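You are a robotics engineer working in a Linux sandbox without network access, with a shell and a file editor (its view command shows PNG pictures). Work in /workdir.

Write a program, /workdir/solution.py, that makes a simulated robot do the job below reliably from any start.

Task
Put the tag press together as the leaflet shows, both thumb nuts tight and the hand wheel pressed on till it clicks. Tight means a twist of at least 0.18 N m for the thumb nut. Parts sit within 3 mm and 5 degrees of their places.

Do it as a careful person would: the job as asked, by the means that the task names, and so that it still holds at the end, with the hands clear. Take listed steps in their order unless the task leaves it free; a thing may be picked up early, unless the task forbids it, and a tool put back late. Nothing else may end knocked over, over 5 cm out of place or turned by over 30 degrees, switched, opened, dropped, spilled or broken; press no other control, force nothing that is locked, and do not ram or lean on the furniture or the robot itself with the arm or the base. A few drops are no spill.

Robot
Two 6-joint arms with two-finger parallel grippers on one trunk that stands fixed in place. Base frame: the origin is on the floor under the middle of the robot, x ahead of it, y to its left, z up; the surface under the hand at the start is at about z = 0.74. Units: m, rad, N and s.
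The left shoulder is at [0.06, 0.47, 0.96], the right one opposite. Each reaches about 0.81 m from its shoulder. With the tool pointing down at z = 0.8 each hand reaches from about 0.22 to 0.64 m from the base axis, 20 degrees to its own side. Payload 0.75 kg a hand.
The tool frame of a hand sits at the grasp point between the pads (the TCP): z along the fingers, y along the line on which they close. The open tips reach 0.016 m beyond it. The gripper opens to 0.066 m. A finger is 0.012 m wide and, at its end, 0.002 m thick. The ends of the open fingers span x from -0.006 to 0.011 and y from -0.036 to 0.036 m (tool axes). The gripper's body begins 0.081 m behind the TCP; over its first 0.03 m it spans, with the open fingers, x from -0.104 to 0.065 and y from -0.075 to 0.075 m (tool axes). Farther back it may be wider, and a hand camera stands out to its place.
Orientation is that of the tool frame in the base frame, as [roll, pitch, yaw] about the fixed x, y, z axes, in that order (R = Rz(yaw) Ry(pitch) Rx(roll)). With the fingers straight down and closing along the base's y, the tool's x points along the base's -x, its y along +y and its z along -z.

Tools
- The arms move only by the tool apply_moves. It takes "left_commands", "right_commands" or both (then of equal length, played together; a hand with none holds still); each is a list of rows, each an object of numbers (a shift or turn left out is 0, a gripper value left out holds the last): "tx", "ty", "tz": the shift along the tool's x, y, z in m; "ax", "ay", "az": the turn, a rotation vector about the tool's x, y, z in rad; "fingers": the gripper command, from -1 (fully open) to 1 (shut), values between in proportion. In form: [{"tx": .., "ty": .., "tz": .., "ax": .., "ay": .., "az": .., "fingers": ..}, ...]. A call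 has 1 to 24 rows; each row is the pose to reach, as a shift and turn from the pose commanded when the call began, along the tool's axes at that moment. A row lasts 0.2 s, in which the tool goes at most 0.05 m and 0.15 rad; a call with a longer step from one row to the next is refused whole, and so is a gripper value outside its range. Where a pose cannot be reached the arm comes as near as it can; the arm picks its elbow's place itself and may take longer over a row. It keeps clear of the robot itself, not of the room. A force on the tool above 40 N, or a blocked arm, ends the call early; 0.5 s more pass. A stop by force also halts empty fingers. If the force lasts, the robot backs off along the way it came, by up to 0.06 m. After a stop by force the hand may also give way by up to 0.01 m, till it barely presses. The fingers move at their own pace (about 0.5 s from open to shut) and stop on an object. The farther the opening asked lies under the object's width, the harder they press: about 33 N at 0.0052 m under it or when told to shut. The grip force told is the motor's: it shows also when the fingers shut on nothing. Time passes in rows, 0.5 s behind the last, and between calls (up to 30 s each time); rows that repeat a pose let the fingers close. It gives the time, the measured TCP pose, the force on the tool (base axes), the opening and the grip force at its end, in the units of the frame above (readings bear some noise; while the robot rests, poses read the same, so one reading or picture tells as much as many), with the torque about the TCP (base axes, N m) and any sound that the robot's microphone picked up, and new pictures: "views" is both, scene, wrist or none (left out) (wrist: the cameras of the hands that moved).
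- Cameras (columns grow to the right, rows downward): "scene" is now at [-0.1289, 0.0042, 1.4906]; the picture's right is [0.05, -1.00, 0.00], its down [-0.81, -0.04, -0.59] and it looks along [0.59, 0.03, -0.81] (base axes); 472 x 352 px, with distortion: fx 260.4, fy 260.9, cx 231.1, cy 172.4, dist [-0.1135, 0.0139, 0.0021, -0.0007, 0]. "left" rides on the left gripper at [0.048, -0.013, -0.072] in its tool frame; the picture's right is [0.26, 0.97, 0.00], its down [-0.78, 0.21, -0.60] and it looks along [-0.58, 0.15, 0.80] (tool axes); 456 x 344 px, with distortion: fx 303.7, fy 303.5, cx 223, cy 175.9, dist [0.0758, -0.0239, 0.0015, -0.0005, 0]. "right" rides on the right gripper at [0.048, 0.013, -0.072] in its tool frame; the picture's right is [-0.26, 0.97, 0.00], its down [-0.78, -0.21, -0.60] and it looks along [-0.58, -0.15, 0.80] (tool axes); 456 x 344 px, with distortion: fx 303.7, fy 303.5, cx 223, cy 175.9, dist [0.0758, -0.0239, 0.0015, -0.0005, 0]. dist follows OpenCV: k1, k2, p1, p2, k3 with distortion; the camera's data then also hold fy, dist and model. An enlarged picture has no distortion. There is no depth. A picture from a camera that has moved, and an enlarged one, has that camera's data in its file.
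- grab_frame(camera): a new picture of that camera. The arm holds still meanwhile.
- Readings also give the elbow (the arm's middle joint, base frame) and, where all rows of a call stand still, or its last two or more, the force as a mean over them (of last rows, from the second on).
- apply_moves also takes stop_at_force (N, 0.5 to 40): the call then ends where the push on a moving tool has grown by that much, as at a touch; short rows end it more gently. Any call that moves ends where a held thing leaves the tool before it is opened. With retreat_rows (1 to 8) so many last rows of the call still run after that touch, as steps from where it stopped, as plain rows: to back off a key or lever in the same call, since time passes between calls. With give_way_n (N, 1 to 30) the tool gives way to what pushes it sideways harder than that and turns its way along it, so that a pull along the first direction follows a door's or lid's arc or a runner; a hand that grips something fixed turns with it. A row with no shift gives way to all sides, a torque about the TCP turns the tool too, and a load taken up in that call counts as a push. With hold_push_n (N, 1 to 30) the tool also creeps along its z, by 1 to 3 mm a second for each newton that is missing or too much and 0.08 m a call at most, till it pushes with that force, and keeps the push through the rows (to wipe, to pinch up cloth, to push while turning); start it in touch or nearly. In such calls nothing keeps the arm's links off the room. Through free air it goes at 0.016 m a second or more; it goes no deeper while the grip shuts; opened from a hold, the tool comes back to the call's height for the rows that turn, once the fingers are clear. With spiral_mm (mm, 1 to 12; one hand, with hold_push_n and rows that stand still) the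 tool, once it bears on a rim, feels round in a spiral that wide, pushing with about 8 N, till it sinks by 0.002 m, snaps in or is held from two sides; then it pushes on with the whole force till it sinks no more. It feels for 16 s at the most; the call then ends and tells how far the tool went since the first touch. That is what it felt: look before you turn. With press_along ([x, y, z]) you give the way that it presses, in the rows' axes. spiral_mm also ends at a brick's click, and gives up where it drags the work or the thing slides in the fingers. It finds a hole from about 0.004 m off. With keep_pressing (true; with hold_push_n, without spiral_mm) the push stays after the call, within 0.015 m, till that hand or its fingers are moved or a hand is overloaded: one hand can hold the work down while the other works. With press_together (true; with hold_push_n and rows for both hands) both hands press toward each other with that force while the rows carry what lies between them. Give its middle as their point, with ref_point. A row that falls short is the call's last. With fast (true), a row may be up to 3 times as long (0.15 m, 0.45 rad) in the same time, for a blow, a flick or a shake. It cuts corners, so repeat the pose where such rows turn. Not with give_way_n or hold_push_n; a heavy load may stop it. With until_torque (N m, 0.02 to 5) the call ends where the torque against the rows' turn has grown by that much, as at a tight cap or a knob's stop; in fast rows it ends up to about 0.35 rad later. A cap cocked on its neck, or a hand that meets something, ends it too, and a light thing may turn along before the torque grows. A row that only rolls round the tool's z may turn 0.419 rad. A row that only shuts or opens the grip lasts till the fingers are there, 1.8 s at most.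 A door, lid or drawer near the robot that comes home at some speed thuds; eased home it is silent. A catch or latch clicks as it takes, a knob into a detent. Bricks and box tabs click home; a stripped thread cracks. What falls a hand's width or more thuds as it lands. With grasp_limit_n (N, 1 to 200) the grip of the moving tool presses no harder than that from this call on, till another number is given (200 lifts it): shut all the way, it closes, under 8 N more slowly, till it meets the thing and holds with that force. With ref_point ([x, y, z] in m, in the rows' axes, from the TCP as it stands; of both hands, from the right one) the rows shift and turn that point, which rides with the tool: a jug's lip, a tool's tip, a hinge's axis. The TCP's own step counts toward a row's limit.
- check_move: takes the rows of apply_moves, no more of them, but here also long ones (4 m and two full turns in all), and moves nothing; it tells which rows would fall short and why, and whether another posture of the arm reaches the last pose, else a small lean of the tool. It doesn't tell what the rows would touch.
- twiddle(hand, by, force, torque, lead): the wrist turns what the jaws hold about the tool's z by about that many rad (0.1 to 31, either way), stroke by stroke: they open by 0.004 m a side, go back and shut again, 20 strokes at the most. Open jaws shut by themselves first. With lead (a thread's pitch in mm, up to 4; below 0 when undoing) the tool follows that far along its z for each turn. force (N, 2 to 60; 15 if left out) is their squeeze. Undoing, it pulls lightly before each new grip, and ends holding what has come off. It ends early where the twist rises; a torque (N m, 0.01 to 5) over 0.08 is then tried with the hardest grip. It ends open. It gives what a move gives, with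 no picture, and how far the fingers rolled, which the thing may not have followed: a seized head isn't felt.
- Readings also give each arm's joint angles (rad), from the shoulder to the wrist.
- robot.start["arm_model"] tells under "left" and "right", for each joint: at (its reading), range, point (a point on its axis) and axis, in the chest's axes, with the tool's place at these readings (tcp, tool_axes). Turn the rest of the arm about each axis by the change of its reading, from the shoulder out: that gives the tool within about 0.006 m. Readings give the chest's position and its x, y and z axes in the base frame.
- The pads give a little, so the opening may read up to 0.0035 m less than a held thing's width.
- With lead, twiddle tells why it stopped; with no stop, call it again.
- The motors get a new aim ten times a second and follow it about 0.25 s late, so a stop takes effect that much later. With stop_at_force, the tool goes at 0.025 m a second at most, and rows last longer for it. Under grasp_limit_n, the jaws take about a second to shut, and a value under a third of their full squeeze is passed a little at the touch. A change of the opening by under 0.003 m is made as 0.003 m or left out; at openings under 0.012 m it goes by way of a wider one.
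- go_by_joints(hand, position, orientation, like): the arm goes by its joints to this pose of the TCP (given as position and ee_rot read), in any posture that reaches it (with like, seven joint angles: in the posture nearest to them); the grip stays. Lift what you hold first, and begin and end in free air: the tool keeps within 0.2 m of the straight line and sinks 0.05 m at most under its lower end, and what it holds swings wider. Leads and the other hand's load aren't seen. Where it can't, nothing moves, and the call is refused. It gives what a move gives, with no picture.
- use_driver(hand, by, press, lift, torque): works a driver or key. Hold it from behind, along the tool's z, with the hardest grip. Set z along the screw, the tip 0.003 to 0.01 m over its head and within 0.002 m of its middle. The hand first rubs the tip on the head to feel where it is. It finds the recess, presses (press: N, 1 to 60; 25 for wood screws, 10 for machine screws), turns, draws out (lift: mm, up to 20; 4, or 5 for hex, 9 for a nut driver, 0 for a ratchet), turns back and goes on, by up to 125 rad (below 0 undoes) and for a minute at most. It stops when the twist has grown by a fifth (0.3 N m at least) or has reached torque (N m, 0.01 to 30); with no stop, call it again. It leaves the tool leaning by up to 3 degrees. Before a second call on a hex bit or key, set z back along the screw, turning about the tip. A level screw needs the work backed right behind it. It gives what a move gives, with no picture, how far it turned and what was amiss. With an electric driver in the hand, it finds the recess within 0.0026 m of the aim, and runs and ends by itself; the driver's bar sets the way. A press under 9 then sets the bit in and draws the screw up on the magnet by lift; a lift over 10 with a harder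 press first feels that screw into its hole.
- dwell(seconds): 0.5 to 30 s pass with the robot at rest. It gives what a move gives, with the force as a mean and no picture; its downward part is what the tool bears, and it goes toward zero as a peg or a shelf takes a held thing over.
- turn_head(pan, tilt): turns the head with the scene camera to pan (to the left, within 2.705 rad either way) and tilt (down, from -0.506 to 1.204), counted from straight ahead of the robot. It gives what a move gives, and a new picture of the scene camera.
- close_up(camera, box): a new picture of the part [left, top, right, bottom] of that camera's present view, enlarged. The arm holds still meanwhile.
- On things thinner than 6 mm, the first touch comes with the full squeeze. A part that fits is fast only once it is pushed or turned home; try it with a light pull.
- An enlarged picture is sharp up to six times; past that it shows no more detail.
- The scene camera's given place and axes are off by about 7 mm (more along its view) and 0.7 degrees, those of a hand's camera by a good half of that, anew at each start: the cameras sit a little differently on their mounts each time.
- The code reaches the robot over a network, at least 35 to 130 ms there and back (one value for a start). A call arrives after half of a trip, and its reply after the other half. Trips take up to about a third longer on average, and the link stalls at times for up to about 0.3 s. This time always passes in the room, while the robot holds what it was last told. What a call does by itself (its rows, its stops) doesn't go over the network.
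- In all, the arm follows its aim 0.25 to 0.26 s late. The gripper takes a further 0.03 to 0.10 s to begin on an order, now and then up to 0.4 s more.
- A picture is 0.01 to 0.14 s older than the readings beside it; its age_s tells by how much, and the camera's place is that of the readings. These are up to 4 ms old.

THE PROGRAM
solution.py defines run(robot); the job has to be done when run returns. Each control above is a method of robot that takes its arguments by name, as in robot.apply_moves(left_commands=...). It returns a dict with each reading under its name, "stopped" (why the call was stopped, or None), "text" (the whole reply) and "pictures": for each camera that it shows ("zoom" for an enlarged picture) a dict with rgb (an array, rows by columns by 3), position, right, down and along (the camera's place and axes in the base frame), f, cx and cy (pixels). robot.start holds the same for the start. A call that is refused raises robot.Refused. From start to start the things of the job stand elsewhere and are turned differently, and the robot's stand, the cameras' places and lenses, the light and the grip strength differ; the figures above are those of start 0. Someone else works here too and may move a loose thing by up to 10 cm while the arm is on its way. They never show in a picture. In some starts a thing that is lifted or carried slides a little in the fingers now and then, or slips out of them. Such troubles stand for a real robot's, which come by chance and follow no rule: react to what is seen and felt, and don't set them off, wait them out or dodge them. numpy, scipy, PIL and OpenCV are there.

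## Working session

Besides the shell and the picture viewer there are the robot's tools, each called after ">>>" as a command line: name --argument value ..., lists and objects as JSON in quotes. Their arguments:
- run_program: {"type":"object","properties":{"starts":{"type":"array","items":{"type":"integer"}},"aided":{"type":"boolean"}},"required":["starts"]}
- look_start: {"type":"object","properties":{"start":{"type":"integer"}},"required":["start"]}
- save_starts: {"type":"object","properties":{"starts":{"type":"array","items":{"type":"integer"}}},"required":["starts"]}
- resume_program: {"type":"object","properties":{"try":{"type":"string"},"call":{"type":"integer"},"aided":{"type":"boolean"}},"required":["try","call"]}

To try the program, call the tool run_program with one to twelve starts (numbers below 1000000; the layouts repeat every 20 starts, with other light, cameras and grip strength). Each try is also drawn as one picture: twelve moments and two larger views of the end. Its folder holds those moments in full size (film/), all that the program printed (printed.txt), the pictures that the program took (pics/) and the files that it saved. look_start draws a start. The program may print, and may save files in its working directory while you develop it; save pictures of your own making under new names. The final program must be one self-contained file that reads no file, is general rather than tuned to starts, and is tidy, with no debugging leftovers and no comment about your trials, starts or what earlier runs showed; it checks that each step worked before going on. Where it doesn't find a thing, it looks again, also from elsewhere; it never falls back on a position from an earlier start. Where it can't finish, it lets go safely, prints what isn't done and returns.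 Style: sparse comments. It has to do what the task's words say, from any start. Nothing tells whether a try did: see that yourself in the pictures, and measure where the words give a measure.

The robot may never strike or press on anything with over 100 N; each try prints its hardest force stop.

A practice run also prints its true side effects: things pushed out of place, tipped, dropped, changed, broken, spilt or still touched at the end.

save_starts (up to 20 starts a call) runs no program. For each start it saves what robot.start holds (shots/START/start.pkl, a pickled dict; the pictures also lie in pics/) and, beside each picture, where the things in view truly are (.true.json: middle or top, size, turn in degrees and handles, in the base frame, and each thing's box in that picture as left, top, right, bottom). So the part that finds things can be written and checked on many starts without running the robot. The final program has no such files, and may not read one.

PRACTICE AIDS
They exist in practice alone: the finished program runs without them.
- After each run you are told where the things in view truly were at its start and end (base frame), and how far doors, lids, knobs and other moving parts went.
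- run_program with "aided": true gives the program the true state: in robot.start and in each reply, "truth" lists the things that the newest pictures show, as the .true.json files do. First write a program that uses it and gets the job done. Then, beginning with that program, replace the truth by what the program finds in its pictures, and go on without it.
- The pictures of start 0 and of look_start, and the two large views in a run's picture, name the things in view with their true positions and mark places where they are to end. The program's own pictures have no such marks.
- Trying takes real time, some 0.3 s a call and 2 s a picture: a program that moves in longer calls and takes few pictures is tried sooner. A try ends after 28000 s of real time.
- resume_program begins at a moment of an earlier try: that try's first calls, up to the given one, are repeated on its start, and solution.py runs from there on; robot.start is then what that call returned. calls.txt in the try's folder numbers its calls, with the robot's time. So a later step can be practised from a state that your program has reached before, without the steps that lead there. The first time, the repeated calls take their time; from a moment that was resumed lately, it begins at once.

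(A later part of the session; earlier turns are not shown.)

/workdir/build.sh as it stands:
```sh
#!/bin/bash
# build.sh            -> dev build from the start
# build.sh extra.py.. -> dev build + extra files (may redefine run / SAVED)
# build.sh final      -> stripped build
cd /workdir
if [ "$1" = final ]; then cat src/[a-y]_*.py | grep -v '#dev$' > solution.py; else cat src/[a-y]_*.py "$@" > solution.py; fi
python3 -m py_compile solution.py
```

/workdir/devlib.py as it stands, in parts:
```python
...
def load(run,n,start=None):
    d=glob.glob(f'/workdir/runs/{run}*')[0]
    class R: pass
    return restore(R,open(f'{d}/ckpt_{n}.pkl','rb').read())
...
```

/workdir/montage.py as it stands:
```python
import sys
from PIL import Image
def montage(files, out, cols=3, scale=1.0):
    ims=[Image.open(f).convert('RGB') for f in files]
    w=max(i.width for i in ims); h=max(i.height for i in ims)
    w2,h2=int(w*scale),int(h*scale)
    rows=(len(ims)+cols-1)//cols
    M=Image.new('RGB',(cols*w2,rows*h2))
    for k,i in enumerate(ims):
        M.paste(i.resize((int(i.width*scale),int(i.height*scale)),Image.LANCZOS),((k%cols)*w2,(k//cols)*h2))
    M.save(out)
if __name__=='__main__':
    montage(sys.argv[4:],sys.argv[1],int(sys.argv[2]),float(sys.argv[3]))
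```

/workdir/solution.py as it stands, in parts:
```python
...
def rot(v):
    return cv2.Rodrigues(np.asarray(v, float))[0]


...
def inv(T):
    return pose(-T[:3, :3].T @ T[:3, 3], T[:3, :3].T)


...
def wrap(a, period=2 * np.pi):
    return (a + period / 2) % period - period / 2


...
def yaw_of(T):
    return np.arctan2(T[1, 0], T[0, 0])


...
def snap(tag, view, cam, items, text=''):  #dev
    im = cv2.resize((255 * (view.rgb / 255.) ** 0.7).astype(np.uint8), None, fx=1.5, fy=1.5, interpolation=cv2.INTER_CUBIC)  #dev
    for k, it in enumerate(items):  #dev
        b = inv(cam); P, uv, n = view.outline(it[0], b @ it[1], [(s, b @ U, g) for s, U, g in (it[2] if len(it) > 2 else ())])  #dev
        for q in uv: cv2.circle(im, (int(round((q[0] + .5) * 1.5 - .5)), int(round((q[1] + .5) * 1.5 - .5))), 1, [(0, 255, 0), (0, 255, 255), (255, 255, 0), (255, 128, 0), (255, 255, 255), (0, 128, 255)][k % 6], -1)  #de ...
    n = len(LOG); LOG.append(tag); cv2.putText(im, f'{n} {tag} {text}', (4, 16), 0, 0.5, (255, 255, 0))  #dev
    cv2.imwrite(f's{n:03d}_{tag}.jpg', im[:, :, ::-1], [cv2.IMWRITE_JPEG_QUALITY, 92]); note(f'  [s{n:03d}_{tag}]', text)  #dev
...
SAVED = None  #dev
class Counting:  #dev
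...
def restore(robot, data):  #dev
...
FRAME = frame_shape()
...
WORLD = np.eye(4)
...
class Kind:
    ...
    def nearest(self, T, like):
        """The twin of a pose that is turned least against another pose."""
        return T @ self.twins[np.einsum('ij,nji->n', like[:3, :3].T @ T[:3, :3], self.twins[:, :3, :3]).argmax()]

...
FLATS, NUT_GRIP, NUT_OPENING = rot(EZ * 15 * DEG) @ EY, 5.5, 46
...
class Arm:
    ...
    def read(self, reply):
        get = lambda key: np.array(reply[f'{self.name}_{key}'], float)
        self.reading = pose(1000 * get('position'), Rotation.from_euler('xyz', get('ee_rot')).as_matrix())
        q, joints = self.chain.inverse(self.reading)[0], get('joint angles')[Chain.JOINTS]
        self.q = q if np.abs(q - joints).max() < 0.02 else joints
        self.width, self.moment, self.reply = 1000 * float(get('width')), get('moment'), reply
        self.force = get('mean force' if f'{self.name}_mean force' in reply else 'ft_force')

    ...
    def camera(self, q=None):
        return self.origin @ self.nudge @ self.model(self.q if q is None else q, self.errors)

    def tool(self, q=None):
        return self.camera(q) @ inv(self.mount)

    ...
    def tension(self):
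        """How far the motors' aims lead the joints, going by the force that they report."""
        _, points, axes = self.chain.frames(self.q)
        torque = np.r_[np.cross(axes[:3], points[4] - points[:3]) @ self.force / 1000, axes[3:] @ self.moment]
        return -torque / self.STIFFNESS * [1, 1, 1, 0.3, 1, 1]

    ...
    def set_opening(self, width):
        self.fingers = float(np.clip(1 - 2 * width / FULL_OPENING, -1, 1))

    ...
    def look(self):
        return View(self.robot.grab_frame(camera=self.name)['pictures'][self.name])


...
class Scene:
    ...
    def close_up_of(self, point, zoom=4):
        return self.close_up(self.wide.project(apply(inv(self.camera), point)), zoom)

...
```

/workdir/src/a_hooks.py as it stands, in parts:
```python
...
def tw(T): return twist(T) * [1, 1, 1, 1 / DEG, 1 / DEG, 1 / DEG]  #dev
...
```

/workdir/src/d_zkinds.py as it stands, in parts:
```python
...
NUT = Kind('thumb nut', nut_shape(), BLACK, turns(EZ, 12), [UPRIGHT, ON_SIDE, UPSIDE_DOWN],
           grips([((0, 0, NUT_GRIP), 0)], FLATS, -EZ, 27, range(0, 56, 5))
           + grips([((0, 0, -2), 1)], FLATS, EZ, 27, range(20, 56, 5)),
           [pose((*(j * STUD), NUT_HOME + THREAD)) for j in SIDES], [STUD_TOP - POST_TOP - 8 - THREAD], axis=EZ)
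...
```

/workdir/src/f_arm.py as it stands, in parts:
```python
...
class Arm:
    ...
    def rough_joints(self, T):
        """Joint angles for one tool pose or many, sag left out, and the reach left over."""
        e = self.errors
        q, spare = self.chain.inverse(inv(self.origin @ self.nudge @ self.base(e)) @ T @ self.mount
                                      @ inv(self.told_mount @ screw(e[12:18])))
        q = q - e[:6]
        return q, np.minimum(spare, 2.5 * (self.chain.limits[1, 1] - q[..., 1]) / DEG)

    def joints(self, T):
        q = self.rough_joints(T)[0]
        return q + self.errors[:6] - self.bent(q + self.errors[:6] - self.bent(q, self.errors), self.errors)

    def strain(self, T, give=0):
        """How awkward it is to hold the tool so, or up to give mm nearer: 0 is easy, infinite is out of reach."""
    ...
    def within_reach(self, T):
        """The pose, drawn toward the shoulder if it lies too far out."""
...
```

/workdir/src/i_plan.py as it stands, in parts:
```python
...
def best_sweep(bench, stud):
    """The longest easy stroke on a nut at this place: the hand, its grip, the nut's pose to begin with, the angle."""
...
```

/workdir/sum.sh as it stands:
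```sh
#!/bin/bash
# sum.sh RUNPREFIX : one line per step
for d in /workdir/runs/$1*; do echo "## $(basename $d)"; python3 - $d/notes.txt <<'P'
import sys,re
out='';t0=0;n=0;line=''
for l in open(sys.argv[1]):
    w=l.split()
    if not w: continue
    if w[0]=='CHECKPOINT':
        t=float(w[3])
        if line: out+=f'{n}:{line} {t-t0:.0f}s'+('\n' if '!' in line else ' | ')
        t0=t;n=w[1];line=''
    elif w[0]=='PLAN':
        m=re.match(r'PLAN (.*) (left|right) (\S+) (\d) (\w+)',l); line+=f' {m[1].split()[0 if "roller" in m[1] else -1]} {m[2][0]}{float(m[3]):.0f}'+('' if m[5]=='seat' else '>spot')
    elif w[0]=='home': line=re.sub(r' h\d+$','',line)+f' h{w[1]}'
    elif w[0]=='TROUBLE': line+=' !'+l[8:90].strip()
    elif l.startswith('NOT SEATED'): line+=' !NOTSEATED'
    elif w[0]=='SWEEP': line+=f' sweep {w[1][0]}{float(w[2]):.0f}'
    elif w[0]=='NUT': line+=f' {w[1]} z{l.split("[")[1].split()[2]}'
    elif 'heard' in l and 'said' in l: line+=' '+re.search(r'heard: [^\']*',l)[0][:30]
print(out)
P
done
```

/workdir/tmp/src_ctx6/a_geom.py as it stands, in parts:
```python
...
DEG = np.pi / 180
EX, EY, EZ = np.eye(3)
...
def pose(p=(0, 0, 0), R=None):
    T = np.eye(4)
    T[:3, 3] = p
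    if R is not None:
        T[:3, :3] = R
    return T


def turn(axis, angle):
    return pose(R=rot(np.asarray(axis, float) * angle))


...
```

>>> run_program --starts '[53,27,38,25]'

```text
start 53: the program ran to its end; ended at 1382 s after 687 calls; force stops 0; side effects: none; picture: runs/030_start53/film.png
truly, at the start (base frame, m): forked bearing middle [0.366, 0.052, 0.772], turned 101.0 degrees; brass pressure block middle [0.443, -0.177, 0.755], turned 152.0 degrees; forked bearing middle [0.349, 0.172, 0.772], turned 159.0 degrees; brass pressure block middle [0.274, -0.31, 0.75], turned 0.0 degrees; black roller middle [0.415, 0.115, 0.76], turned -1.0 degrees; steel roller middle [0.475, 0.105, 0.76], turned 1.0 degrees; press bed plate middle [0.54, 0.122, 0.76], turned 0.0 degrees; press bridge middle [0.538, -0.22, 0.76], turned -90.0 degrees; thumb nut middle [0.342, -0.288, 0.754], turned 103.0 degrees; thumb nut middle [0.507, -0.309, 0.754], turned -83.0 degrees; hand wheel middle [0.308, -0.073, 0.76], turned 92.0 degrees; tag press frame middle [0.45, -0.06, 0.807], turned -90.0 degrees; tag press board middle [0.44, -0.06, 0.748], turned -90.0 degrees
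truly, at the end (base frame, m): forked bearing middle [0.447, -0.022, 0.796], turned -91.0 degrees; brass pressure block middle [0.447, -0.023, 0.835], turned 89.0 degrees; black roller middle [0.447, -0.065, 0.785], turned -1.0 degrees; steel roller middle [0.447, -0.075, 0.821], turned -1.0 degrees; press bed plate middle [0.447, -0.066, 0.803], turned 89.0 degrees; press bridge middle [0.446, -0.066, 0.85], turned 89.0 degrees; thumb nut middle [0.427, -0.022, 0.862], turned -83.0 degrees; thumb nut middle [0.466, -0.109, 0.862], turned -107.0 degrees; hand wheel middle [0.446, -0.143, 0.821], turned -1.0 degrees; tea towel middle [0.643, 0.377, 0.762], its own corners [[0.779, 0.391, 0.741], [0.659, 0.439, 0.741], [0.516, 0.293, 0.741], [0.623, 0.431, 0.77]], 20% lying open
Trying again: the black roller has slid in the fingers
The press is assembled.

start 27: the program ran to its end; ended at 1412 s after 772 calls; force stops 0; side effects: none; picture: runs/030_start27/film.png
truly, at the start (base frame, m): forked bearing middle [0.383, 0.186, 0.772], turned -117.0 degrees; brass pressure block middle [0.527, -0.254, 0.752], turned 48.0 degrees; forked bearing middle [0.395, 0.225, 0.772], turned -90.0 degrees; brass pressure block middle [0.346, -0.019, 0.755], turned -89.0 degrees; black roller middle [0.465, 0.215, 0.76], turned 0.0 degrees; steel roller middle [0.525, 0.205, 0.76], turned 1.0 degrees; press bed plate middle [0.59, 0.222, 0.76], turned 0.0 degrees; press bridge middle [0.588, -0.12, 0.76], turned -90.0 degrees; thumb nut middle [0.37, 0.04, 0.754], turned 66.0 degrees; thumb nut middle [0.59, -0.21, 0.754], turned -89.0 degrees; hand wheel middle [0.446, -0.199, 0.76], turned 58.0 degrees; tag press frame middle [0.5, 0.04,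 0.807], turned -90.0 degrees; tag press board middle [0.49, 0.04, 0.748], turned -90.0 degrees; tea towel middle [0.693, 0.477, 0.762], its own corners [[0.829, 0.491, 0.741], [0.709, 0.539, 0.741], [0.566, 0.393, 0.741], [0.673, 0.531, 0.77]], 20% lying open
truly, at the end (base frame, m): forked bearing middle [0.499, -0.003, 0.796], turned 90.0 degrees; brass pressure block middle [0.499, -0.003, 0.835], turned -90.0 degrees; forked bearing middle [0.498, 0.084, 0.796], turned 90.0 degrees; brass pressure block middle [0.498, 0.083, 0.835], turned -90.0 degrees; black roller middle [0.499, 0.04, 0.785], turned 0.0 degrees; steel roller middle [0.499, 0.031, 0.821], turned 1.0 degrees; press bed plate middle [0.499, 0.04, 0.803], turned 90.0 degrees; press bridge middle [0.498, 0.04, 0.85], turned -90.0 degrees; thumb nut middle [0.478, 0.083, 0.862], turned 23.0 degrees; thumb nut middle [0.519, -0.003, 0.862], turned -52.0 degrees; hand wheel middle [0.499, -0.037, 0.821], turned 0.0 degrees
The press is assembled.

start 38: the program ran to its end; ended at 1570 s after 810 calls; force stops 0; side effects: none; picture: runs/030_start38/film.png
truly, at the start (base frame, m): forked bearing middle [0.399, 0.052, 0.772], turned 8.0 degrees; brass pressure block middle [0.435, -0.38, 0.749], turned -168.0 degrees; forked bearing middle [0.406, 0.187, 0.772], turned -98.0 degrees; brass pressure block middle [0.363, -0.113, 0.755], turned -4.0 degrees; black roller middle [0.465, 0.115, 0.76], turned -1.0 degrees; steel roller middle [0.525, 0.104, 0.76], turned 1.0 degrees; press bed plate middle [0.59, 0.122, 0.76], turned 0.0 degrees; press bridge middle [0.588, -0.22, 0.76], turned -90.0 degrees; thumb nut middle [0.369, -0.23, 0.754], turned 52.0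 degrees; thumb nut middle [0.425, -0.257, 0.754], turned -106.0 degrees; hand wheel middle [0.559, -0.339, 0.76], turned 27.0 degrees; tag press frame middle [0.5, -0.06, 0.807], turned -90.0 degrees; tag press board middle [0.49, -0.06, 0.748], turned -90.0 degrees; tag press leaflet middle [0.786, -0.032, 0.873], turned -99.0 degrees
truly, at the end (base frame, m): forked bearing middle [0.492, -0.136, 0.796], turned -95.0 degrees; brass pressure block middle [0.499, -0.05, 0.835], turned 85.0 degrees; forked bearing middle [0.5, -0.05, 0.796], turned -95.0 degrees; black roller middle [0.495, -0.094, 0.785], turned 175.0 degrees; steel roller middle [0.495, -0.103, 0.821], turned -5.0 degrees; press bed plate middle [0.496, -0.093, 0.803], turned 85.0 degrees; press bridge middle [0.495, -0.093, 0.85], turned -95.0 degrees; thumb nut middle [0.56, -0.112, 0.815], turned 79.0 degrees; thumb nut middle [0.511, -0.138, 0.862], turned -39.0 degrees; hand wheel middle [0.559, -0.339, 0.76], turned 27.0 degrees
Trying again: the thumb nut is not between the fingers
Trying again: the thumb nut is not where it was seen
Trying again: the thumb nut has come off its stud
Trying again: the thumb nut is not to be seen in its seat
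Trying again: the thumb nut is not to be seen in its seat
Trying again: the thumb nut is not where it was seen
Trying again: the thumb nut is not where it was seen
Trying again: the thumb nut is not where it was seen
Trying again: the thumb nut is not where it was seen
Trying again: the thumb nut is not where it was seen
Trying again: the thumb nut is not where it was seen
Trying again: no grip was found for the thumb nut
Not finished: a thumb nut is not in its place, and the steps after it are not done.

start 25: the program ran to its end; ended at 1272 s after 679 calls; force stops 0; side effects: none; picture: runs/030_start25/film.png
truly, at the start (base frame, m): forked bearing middle [0.295, 0.165, 0.772], turned -90.0 degrees; brass pressure block middle [0.283, -0.211, 0.755], turned -2.0 degrees; forked bearing middle [0.295, 0.225, 0.772], turned -90.0 degrees; brass pressure block middle [0.328, -0.097, 0.755], turned 156.0 degrees; black roller middle [0.365, 0.215, 0.76], turned 0.0 degrees; steel roller middle [0.425, 0.204, 0.76], turned 1.0 degrees; press bed plate middle [0.49, 0.222, 0.76], turned 0.0 degrees; press bridge middle [0.488, -0.12, 0.76], turned -90.0 degrees; thumb nut middle [0.266, 0.039, 0.754], turned 17.0 degrees; thumb nut middle [0.375, -0.11, 0.754], turned 21.0 degrees; hand wheel middle [0.388, -0.201, 0.76], turned 91.0 degrees; tag press frame middle [0.4, 0.04, 0.807], turned -90.0 degrees; tag press board middle [0.39, 0.04, 0.748], turned -90.0 degrees; tag press leaflet middle [0.671, 0.042, 0.873], turned -93.0 degrees; tea towel middle [0.593, 0.477, 0.762], its own corners [[0.729, 0.491, 0.741], [0.609, 0.539, 0.741], [0.466, 0.393, 0.741], [0.573, 0.53, 0.77]], 20% lying open
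truly, at the end (base frame, m): forked bearing middle [0.401, -0.007, 0.796], turned 89.0 degrees; brass pressure block middle [0.401, -0.006, 0.835], turned 89.0 degrees; forked bearing middle [0.402, 0.08, 0.796], turned -91.0 degrees; brass pressure block middle [0.402, 0.08, 0.835], turned -91.0 degrees; black roller middle [0.402, 0.035, 0.785], turned 179.0 degrees; steel roller middle [0.401, 0.027, 0.821], turned 172.0 degrees; press bed plate middle [0.402, 0.036, 0.803], turned 89.0 degrees; press bridge middle [0.401, 0.037, 0.85], turned -91.0 degrees; thumb nut middle [0.382, 0.08, 0.862], turned -37.0 degrees; thumb nut middle [0.421, -0.007, 0.862], turned 21.0 degrees; hand wheel middle [0.401, -0.041, 0.821], turned -1.0 degrees; tea towel middle [0.593, 0.477, 0.762], its own corners [[0.729, 0.491, 0.741], [0.609, 0.539, 0.741], [0.466, 0.393, 0.741], [0.573, 0.53, 0.77]], 20% lying open
The press is assembled.
```

```bash
cd /workdir && ./sum.sh 030
```

```text
## 030_start25
9: bearing l3 h1 112s | 62: bearing l3 h1 63s | 101: black l5 h1 79s | 140: plate l8 h2 63s | 177: steel l3 h1 47s | 210: block r5 h1 79s | 253: block l6 block r7>spot 55s | 279: block l4 h2 62s | 317: bridge r6 h1 53s | 348: nut r3 h6 86s | 401: sweep r150 True z114.95 234s | 523: nut l3 h3 63s | 565: sweep l300 True z115.8 182s | 630: wheel r2 h1 heard: snap 65s | 
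## 030_start27
9: bearing l3 h1 104s | 59: bearing l6 h2 73s | 104: black l4 h1 62s | 140: plate l8 h1 62s | 176: steel l4 h2 63s | 212: block l4 h1 56s | 245: block r5 h1 86s | 292: bridge r9 h1 55s | 326: nut l3 h1 42s | 355: sweep l300 True z114.91 209s | 446: nut r4 h4 70s | 489: sweep l90 True z115.24 418s | 714: wheel r3 h2 heard: snap 83s | 
## 030_start38
9: bearing r3 h1 100s | 58: bearing l4 h1 95s | 110: black l6>spot 62s | 133: black r4 h4 101s | 192: plate l12 h2 68s | 232: steel l7 h2 62s | 267: block r4 h1 60s | 300: block r5 h1 60s | 334: bridge r6 h1 53s | 364: nut r3 h4 68s | 406: sweep r150 !the thumb nut is not between the fingers 295s
563: sweep r180 !the thumb nut is not where it was seen 16s
572: sweep r150 !the thumb nut has come off its stud 19s
585: nut r3 h2 !the thumb nut is not to be seen in its seat 59s
627: nut r3 h1 !NOTSEATED 38s
654: nut r3 h1 !the thumb nut is not to be seen in its seat 60s
697: nut r20 !the thumb nut is not where it was seen 51s
713: nut r19 !the thumb nut is not where it was seen 52s
729: nut r18 !the thumb nut is not where it was seen 49s
745: nut r16 nut r4 !the thumb nut is not where it was seen 54s
764: nut r14 nut r4 !the thumb nut is not where it was seen 51s
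783: nut r14 nut r4 !the thumb nut is not where it was seen 51s
802: nut r5 !no grip was found for the thumb nut 29s

## 030_start53
9: bearing r3 h3 122s | 66: bearing l4 h1 90s | 117: black l6>spot 64s | 139: black r3 !the black roller has slid in the fingers 74s
184: black r3 h1 68s | 220: plate l10 h1 56s | 253: steel l5 h1 54s | 284: block r4 h1 66s | 315: block r14>spot 44s | 335: block r10>spot 50s | 360: block r4 h3 67s | 401: bridge r5 h1 62s | 434: nut r3 h1 42s | 464: sweep r300 True z115.47 186s | 527: nut r3 h1 42s | 556: sweep r300 True z115.19 198s | 636: wheel r2 h1 heard: snap 70s | 
```

```bash
cd /workdir && awk '/CHECKPOINT 364/,/CHECKPOINT 585/' runs/030_start38/notes.txt | grep -E "stroke|_nut\]|locate\]|home|held|track|TROUBLE|SWEEP|said|inspect" | sed -E 's/ +/ /g; s/\. /.0 /g' | cut -c1-175 | awk 'NR<22 || NR>50'
```

```text
track 0.54 1395 [-0.14 0.26 -0.0 -0.0 -0.0 0.18]
 [s123_locate] 0.75 173 [ 0.6 -1.3 -0.0 -0.6 -0.4 -7.7]
 [s124_locate] 0.74 177 [-0.6 0.7 0.7 -0.3 0.0 0.0 ]
 held up 1 6.04 [1.34 2.48] aimed [0.0 0.]
 held up 2 6.14 [0.24 1.59] aimed [0.0 0.]
 held up 3 6.23 [0.02 1.28] aimed [ 0.0 -0.25]
 home 4 -0.28 [2.04 0.61] aimed [ 0.0 -0.5]
 [s134_inspect] 0.69 0.69 283 [ 1.7 0.5 0.0 0.4 -0.6 0.8]
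 [s135_inspect] 0.69 0.69 283 [ 1.7 0.5 0.0 0.4 -0.6 0.8]
SWEEP right 150.00 [ 19.69 -42.34 136.98 -144.14 91.83 18.98]
 [s137_locate] 0.71 172 [-0.4 3.2 -2.3 1.1 0.4 1.4]
 [s139_locate] 0.69 173 [ 0.5 -1.7 1.3 0.0 -0.0 1.6]
 [s140_nut] 0.65 177 [-0.7 -1.2 0.1 0.0 0.0 0.5] [ 0.8 -0.8 -1.2 0.0 -0.3 0.5]
stroke 122.06 142.50 [-2.72 -1.4 0.44 0.23 -0.26 0.21] [-11.48 -11.24 2.38] [ 0.21 -0.32 0.1 ] 25.70 752.10
 [s141_nut] 0.61 174 [-0.0 0.4 0.3 0.0 0.0 -2.3] [-4.6 -3.6 -6.7 0.8 -0.1 -2.3]
 [s142_nut] 0.65 177 [-0.1 -0.3 -0.0 0.0 0.0 0.9] [-2.7 -1.6 -4.4 0.6 0.0 0.5]
 [s143_nut] 0.62 177 [0.1 0.1 0.1 0.0 0.0 0.8] [-2.2 -1.7 -4.4 0.8 -0.1 0.5]
stroke 121.88 150.00 [-2.97 -2.34 1.07 0.11 -0.05 0.14] [-9.47 -9.62 2.35] [ 0.44 -0.17 0.12] 25.70 774.50
 [s144_nut] 0.63 177 [ 0.3 -0.3 0.2 0.0 0.0 0.0 ] [-4.3 -3.0 -0.6 0.9 -0.4 -0.5]
 [s145_nut] 0.64 177 [-0.0 -0.1 -0.4 0.0 0.0 1.2] [-0.5 -0.6 -1.7 0.3 0.1 1.2]
stroke 121.20 150.00 [-2.46 -1.76 0.93 0.32 -0.1 0.09] [-12.46 -12.55 2.95] [0.31 0.01 0.11] 26.10 789.20
stroke 116.89 150.00 [-2.5 -1.75 0.7 0.48 -0.05 0.31] [-12.57 -11.48 3.58] [ 0.37 -0.23 0.14] 25.70 956.70
 [s167_nut] 0.65 177 [ 0.1 -0.1 0.1 0.0 0.0 -0.8] [-3.4 1.3 0.4 -0.3 0.0 -1.2]
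 [s168_nut] 0.64 177 [-0.2 -0.3 -0.1 0.0 0.0 -0.2] [-1.9 -0.6 0.4 0.4 0.1 -0.1]
stroke 116.31 145.00 [-2.32 -1.58 0.72 -0.06 0.1 0.19] [-8.63 -8.93 1.54] [ 0.41 -0.21 0.13] 25.70 976.50
 [s169_nut] 0.62 177 [-0.2 -0.3 -0.0 0.0 0.0 2.3] [-1.0 -0.5 -0.3 0.5 -0.0 2.2]
stroke 115.96 155.00 [-2.19 -1.28 1.63 -0.09 -0.29 0.26] [-9.17 -9.13 7.99] [ 0.28 -0.05 0.12] 26.10 991.50
 [s170_nut] 0.62 177 [ 0.4 -0.2 -0.5 0.0 0.0 3.0 ] [-5.1 -5.7 -7.0 2.4 -0.6 2.6]
 [s171_nut] 0.62 177 [-0.3 0.0 -0.0 0.0 0.0 0.5] [-1.4 0.3 -0.9 0.3 0.0 0.2]
 said right ['stopped in row 15 (right hand): the torque grew by the amount asked; the commanded pose is now the measured one']
stroke 115.44 145.00 [-3.66 -1.16 1.63 0.46 -0.52 1.17] [-6.39 -6.68 -5.53] [ 0.12 -0.17 0.29] 25.70 1012.70
stroke 115.44 25.00 [-3.56 -0.3 1.39 0.3 -0.05 1.14] [-2.01 -3.76 5.78] [ 0.05 -0.03 0.07] 26.10 1016.00
 [s172_nut] 0.13 146 [ 7.9 5.7 0.1 -0.0 -0.0 4.2] [ 0.9 14.2 -6.9 0.7 0.0 4.3]
TROUBLE the thumb nut is not between the fingers 
track 0.18 1387 [-13.09 -17.87 0.0 0.0 -0.0 -2.27]
SWEEP right 180.00 [ 11.58 -51.24 129.16 -164.4 68.1 7.18]
 [s177_locate] 0.24 173 [ -5.0 -22.9 -3.7 -0.9 0.7 1.2]
TROUBLE the thumb nut is not where it was seen 
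track 0.19 1360 [-12.91 -17.61 -0.0 0.0 -0.0 -2.14]
SWEEP right 150.00 [ 12.56 -50.67 129.16 -140.31 107.66 6.13]
 [s182_locate] 0.59 141 [-17.6 -16.0 -0.4 0.2 -0.1 -10.7]
 [s184_locate] 0.70 170 [-0.5 -0.3 0.1 0.1 0.4 -0.6]
TROUBLE the thumb nut has come off its stud 
track 0.20 1359 [ -9.48 -17.67 0.0 0.0 0.0 -1.86]
```

```bash
cd /workdir && python3 montage.py tmp/a.png 3 0.7 runs/030_start38/s140* runs/030_start38/s169* runs/030_start38/s170* runs/030_start38/s171* runs/030_start38/s172* runs/030_start38/s173*; awk '/CHECKPOINT 406/,/CHECKPOINT 563/' runs/030_start38/notes.txt | grep -E "^stroke" | sed -E 's/ +/ /g' | awk '{print $2,$3,$NF}' | tr '\n' ';'; grep -n "" runs/030_start38/calls.txt | sed -n '546,556p' | cut -c1-220
```

```text
122.06 142.50 752.10;121.88 150.00 774.50;121.20 150.00 789.20;120.91 157.50 809.80;120.28 150.00 825.30;119.95 150.00 845.60;119.59 150.00 857.40;118.82 157.50 875.90;118.50 150.00 890.40;117.94 150.00 906.40;117.26 150.00 930.80;116.89 150.00 956.70;116.31 145.00 976.50;115.96 155.00 991.50;115.44 145.00 1012.70;115.44 25.00 1016.00;546:546 999.9 s grab_frame
547:547 1001.3 s apply_moves
548:548 1007.3 s apply_moves
549:549 1011.6 s apply_moves
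550:550 1012.7 s apply_moves
551:551 1016.0 s apply_moves
552:552 1017.4 s apply_moves
553:553 1021.2 s apply_moves
554:554 1021.2 s grab_frame
555:555 1022.6 s apply_moves
556:556 1023.8 s apply_moves
```

View /workdir/tmp/a.png

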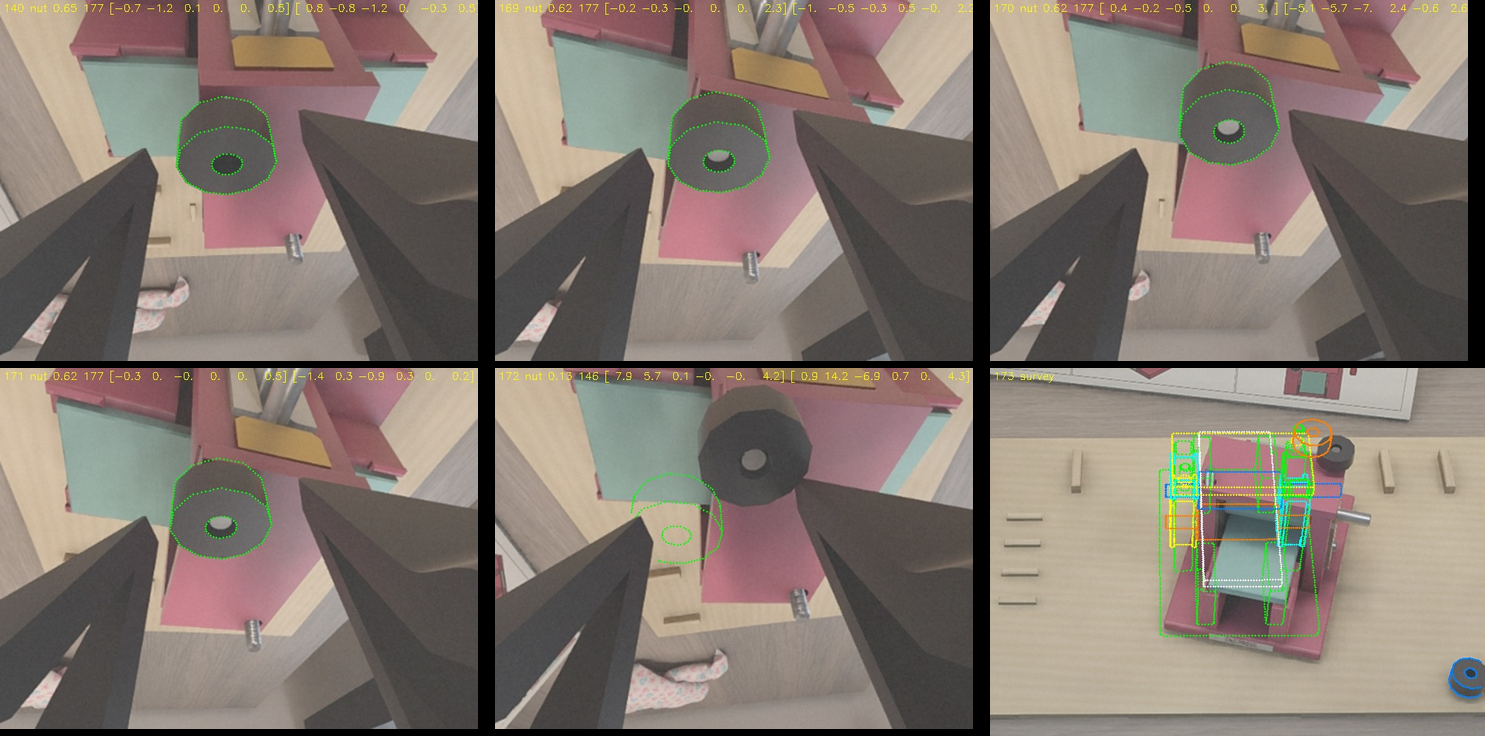

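```bash
cd /workdir && cat > t_ret.py <<'E'
from devlib import *
import os; os.chdir('tmp/w')
j=load('030_start38',406); nut=[p for p in j.parts if p.kind is NUT and p.seat is not None][0]
arm,grip,first,sweep=best_sweep(j,nut.T[:3,3]); print(arm.name,sweep/DEG,tw(grip))
first=pose((*first[:2,3],115.5),first[:3,:3])
for a in range(-20,200,10):
    T=first@turn(EZ,-a*DEG)@grip; U=arm.within_reach(T); print(a,(arm.joints(U)/DEG).round(),'spare',arm.rough_joints(T)[1].round(),'strain',arm.strain(T).round(1),'pulled',(U-T)[:3,3].round(1))
E
python3 t_ret.py; sed -n '538,554p' runs/030_start38/calls.txt | tr '\n' ';'; ls runs/030_start38/film | head -30
```

```text
right 150.0 [  0.71   0.19  13.98 -21.55 163.69   2.84]
-20 [  33.   62.   23.   16.  100. -101.] spare -7.0 strain inf pulled [-8.3 -5.6  0. ]
-10 [ 33.  62.  23.  16.  97. -92.] spare 2.0 strain inf pulled [-0.7 -0.4  0. ]
0 [ 33.  57.  34.  15.  90. -83.] spare 11.0 strain 1.7 pulled [0. 0. 0.]
10 [ 33.  53.  41.  15.  84. -74.] spare 20.0 strain 0.7 pulled [0. 0. 0.]
20 [ 33.  51.  46.  14.  79. -65.] spare 28.0 strain 0.1 pulled [0. 0. 0.]
30 [ 34.  48.  51.  13.  74. -54.] spare 35.0 strain 0.0 pulled [0. 0. 0.]
40 [ 35.  47.  54.  11.  71. -44.] spare 41.0 strain 0.0 pulled [0. 0. 0.]
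50 [ 35.  45.  56.   8.  68. -32.] spare 46.0 strain 0.0 pulled [0. 0. 0.]
60 [ 36.  44.  58.   5.  66. -21.] spare 49.0 strain 0.0 pulled [0. 0. 0.]
70 [37. 44. 59.  2. 65. -9.] spare 51.0 strain 0.0 pulled [0. 0. 0.]
80 [38. 44. 59. -1. 65.  3.] spare 51.0 strain 0.0 pulled [0. 0. 0.]
90 [39. 45. 58. -4. 66. 15.] spare 49.0 strain 0.0 pulled [0. 0. 0.]
100 [40. 45. 56. -7. 68. 27.] spare 46.0 strain 0.0 pulled [0. 0. 0.]
110 [ 41.  47.  54. -10.  71.  38.] spare 41.0 strain 0.0 pulled [0. 0. 0.]
120 [ 42.  49.  50. -12.  74.  49.] spare 35.0 strain 0.0 pulled [0. 0. 0.]
130 [ 42.  51.  46. -13.  79.  59.] spare 27.0 strain 0.1 pulled [0. 0. 0.]
140 [ 42.  54.  41. -14.  84.  69.] spare 19.0 strain 0.7 pulled [0. 0. 0.]
150 [ 43.  58.  33. -14.  90.  78.] spare 11.0 strain 1.8 pulled [0. 0. 0.]
160 [ 43.  62.  24. -15.  97.  86.] spare 2.0 strain inf pulled [-1.2 -1.1  0. ]
170 [ 43.  62.  23. -15. 100.  96.] spare -7.0 strain inf pulled [-7.6 -7.2  0. ]
180 [ 42.  62.  24. -14. 102. 105.] spare -16.0 strain inf pulled [-14.1 -13.3   0. ]
190 [ 42.  63.  23. -13. 105. 115.] spare -24.0 strain inf pulled [-19.9 -18.6   0. ]
538 983.3 s apply_moves;539 987.5 s apply_moves;540 991.5 s apply_moves;541 992.8 s apply_moves;542 996.8 s apply_moves;543 996.8 s grab_frame;544 998.3 s apply_moves;545 999.8 s apply_moves;546 999.9 s grab_frame;547 1001.3 s apply_moves;548 1007.3 s apply_moves;549 1011.6 s apply_moves;550 1012.7 s apply_moves;551 1016.0 s apply_moves;552 1017.4 s apply_moves;553 1021.2 s apply_moves;554 1021.2 s grab_frame;00_0s.png
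01_50s.png
02_97s.png
03_144s.png
04_237s.png
05_345s.png
06_539s.png
07_741s.png
08_916s.png
09_1074s.png
10_1331s.png
11_1570s.png
```

```bash
cd /workdir && cat resume.sh; cat > exp/r1.py <<'E'
def run(robot):
    robot=Counting(robot); job=restore(robot,SAVED); arm=job.arms[1]; arm.read(robot.start); arm.aim=arm.q+arm.tension(); arm.set_opening(NUT_OPENING)
    nut=[p for p in job.parts if p.kind is NUT and p.seat is not None][0]
    print('q',arm.q/DEG,'tool',tw(arm.tool()),'force',arm.force,arm.moment,arm.width)
    def pics():
        v=job.close_up_of((0,0,60)); snap('scene',v,job.camera,[(FRAME,WORLD)]); v=arm.look(); snap('wrist',v,arm.camera(),[(job.press,WORLD),(NUT.shape,pose((20,-43,116)))])
    pics()
    a2,grip,first,sweep=best_sweep(job,nut.T[:3,3])
    U=arm.tool()@inv(grip); print('nut by tool',tw(U),'a',wrap(yaw_of(first)-yaw_of(U))/DEG)
    at_start = lambda T: NUT.nearest(pose(T[:3, 3], rot(EZ * yaw_of(T))), first @ turn(EZ, -11 * DEG))
    N=at_start(pose((20,-43,115.5),U[:3,:3])); print('a0',wrap(yaw_of(first)-yaw_of(N))/DEG)
    back = np.array([N @ turn(EZ, -a * DEG) @ grip for a in np.r_[0, 5, 12, 22:sweep / DEG + 30:20]])
    back = back[:np.abs(arm.rough_joints(back)[0] - arm.q).sum(1).argmin() or 1][::-1]
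    for T in back: print((arm.joints(arm.within_reach(T))/DEG).round(), (arm.within_reach(T)-T)[:3,3].round(1))
    arm.run([arm.joints(arm.within_reach(T)) for T in back], 100)
    print(tw(inv(back[-1])@arm.tool()),arm.force); pics()
E
./resume.sh 030_start38 406 exp/r1.py; tail -5 solution.py | cut -c1-100
```

```text
#!/bin/bash
# resume.sh RUN N [extra.py]
cd /workdir; d=$(ls -d runs/$1* | head -1)
python3 -c "
import base64,zlib;print('SAVED = zlib.decompress(base64.b64decode(%r))  #dev'%base64.b64encode(zlib.compress(open('$d/ckpt_$2.pkl','rb').read())))" > tmp/saved.py
./build.sh tmp/saved.py $3; echo $d
runs/030_start38
    back = np.array([N @ turn(EZ, -a * DEG) @ grip for a in np.r_[0, 5, 12, 22:sweep / DEG + 30:20]]
    back = back[:np.abs(arm.rough_joints(back)[0] - arm.q).sum(1).argmin() or 1][::-1]
    for T in back: print((arm.joints(arm.within_reach(T))/DEG).round(), (arm.within_reach(T)-T)[:3,3
    arm.run([arm.joints(arm.within_reach(T)) for T in back], 100)
    print(tw(inv(back[-1])@arm.tool()),arm.force); pics()
```

>>> resume_program --try "030_start38" --call 552

```text
start 38: the program ran to its end; ended at 1022 s after 5 calls; force stops 0; side effects: none; picture: runs/031_start38/film.png
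truly, at the start (base frame, m): forked bearing middle [0.399, 0.052, 0.772], turned 8.0 degrees; brass pressure block middle [0.435, -0.38, 0.749], turned -168.0 degrees; forked bearing middle [0.406, 0.187, 0.772], turned -98.0 degrees; brass pressure block middle [0.363, -0.113, 0.755], turned -4.0 degrees; black roller middle [0.465, 0.115, 0.76], turned -1.0 degrees; steel roller middle [0.525, 0.104, 0.76], turned 1.0 degrees; press bed plate middle [0.59, 0.122, 0.76], turned 0.0 degrees; press bridge middle [0.588, -0.22, 0.76], turned -90.0 degrees; thumb nut middle [0.369, -0.23, 0.754], turned 52.0 degrees; thumb nut middle [0.425, -0.257, 0.754], turned -106.0 degrees; hand wheel middle [0.559, -0.339, 0.76], turned 27.0 degrees; tag press frame middle [0.5, -0.06, 0.807], turned -90.0 degrees; tag press board middle [0.49, -0.06, 0.748], turned -90.0 degrees; tag press leaflet middle [0.786, -0.032, 0.873], turned -99.0 degrees
truly, at the end (base frame, m): forked bearing middle [0.488, -0.116, 0.796], turned -97.0 degrees; brass pressure block middle [0.499, -0.03, 0.835], turned 82.0 degrees; forked bearing middle [0.499, -0.03, 0.796], turned -97.0 degrees; brass pressure block middle [0.488, -0.115, 0.835], turned -97.0 degrees; black roller middle [0.493, -0.072, 0.785], turned 173.0 degrees; steel roller middle [0.492, -0.084, 0.821], turned -7.0 degrees; press bed plate middle [0.493, -0.073, 0.803], turned 83.0 degrees; press bridge middle [0.492, -0.073, 0.85], turned -98.0 degrees; thumb nut middle [0.369, -0.23, 0.754], turned 52.0 degrees; thumb nut middle [0.507, -0.118, 0.862], turned -42.0 degrees; hand wheel middle [0.559, -0.339, 0.76], turned 27.0 degrees; tag press frame middle [0.493, -0.073, 0.807], turned -97.0 degrees; tag press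 board middle [0.49, -0.06, 0.748], turned -90.0 degrees; tag press leaflet middle [0.786, -0.032, 0.873], turned -99.0 degrees
q [ 41.89355696  63.44415745  22.0670315  -14.73822637 100.78102548
  94.59883021] tool [ 16.72773542 -58.30454649 126.61950592  76.5640479  147.90433477
 -11.63722007] force [1.4  0.26 3.78] [-0.06 -0.01  0.  ] 46.199999999999996
nut by tool [ 16.13333986 -57.9060531  112.64074714  -1.14727446   0.12500239
 -69.87399712] a 169.87186973636915
a0 19.871869736369113
[ 42.  54.  39. -14.  85.  71.] [0. 0. 0.]
[ 42.  49.  50. -12.  75.  51.] [0. 0. 0.]
[40. 46. 56. -8. 69. 29.] [0. 0. 0.]
[38. 44. 59. -2. 65.  6.] [0. 0. 0.]
[ 37.  44.  58.   5.  66. -18.] [0. 0. 0.]
[ 35.  46.  55.  10.  70. -42.] [0. 0. 0.]
[ 34.  48.  51.  12.  74. -52.] [0. 0. 0.]
[ 34.  49.  49.  13.  76. -60.] [0. 0. 0.]
[ 33.  51.  46.  14.  79. -65.] [0. 0. 0.]
[-3.08698101  1.2910036  -4.10883016  0.46341025 -0.38558263 -0.0329638 ] [-12.93  -7.69  -0.8 ]
```

```bash
cd /workdir && ./build.sh && python3 montage.py tmp/a.png 4 0.55 runs/031_start38/s00*
```

```text
(no output)
```

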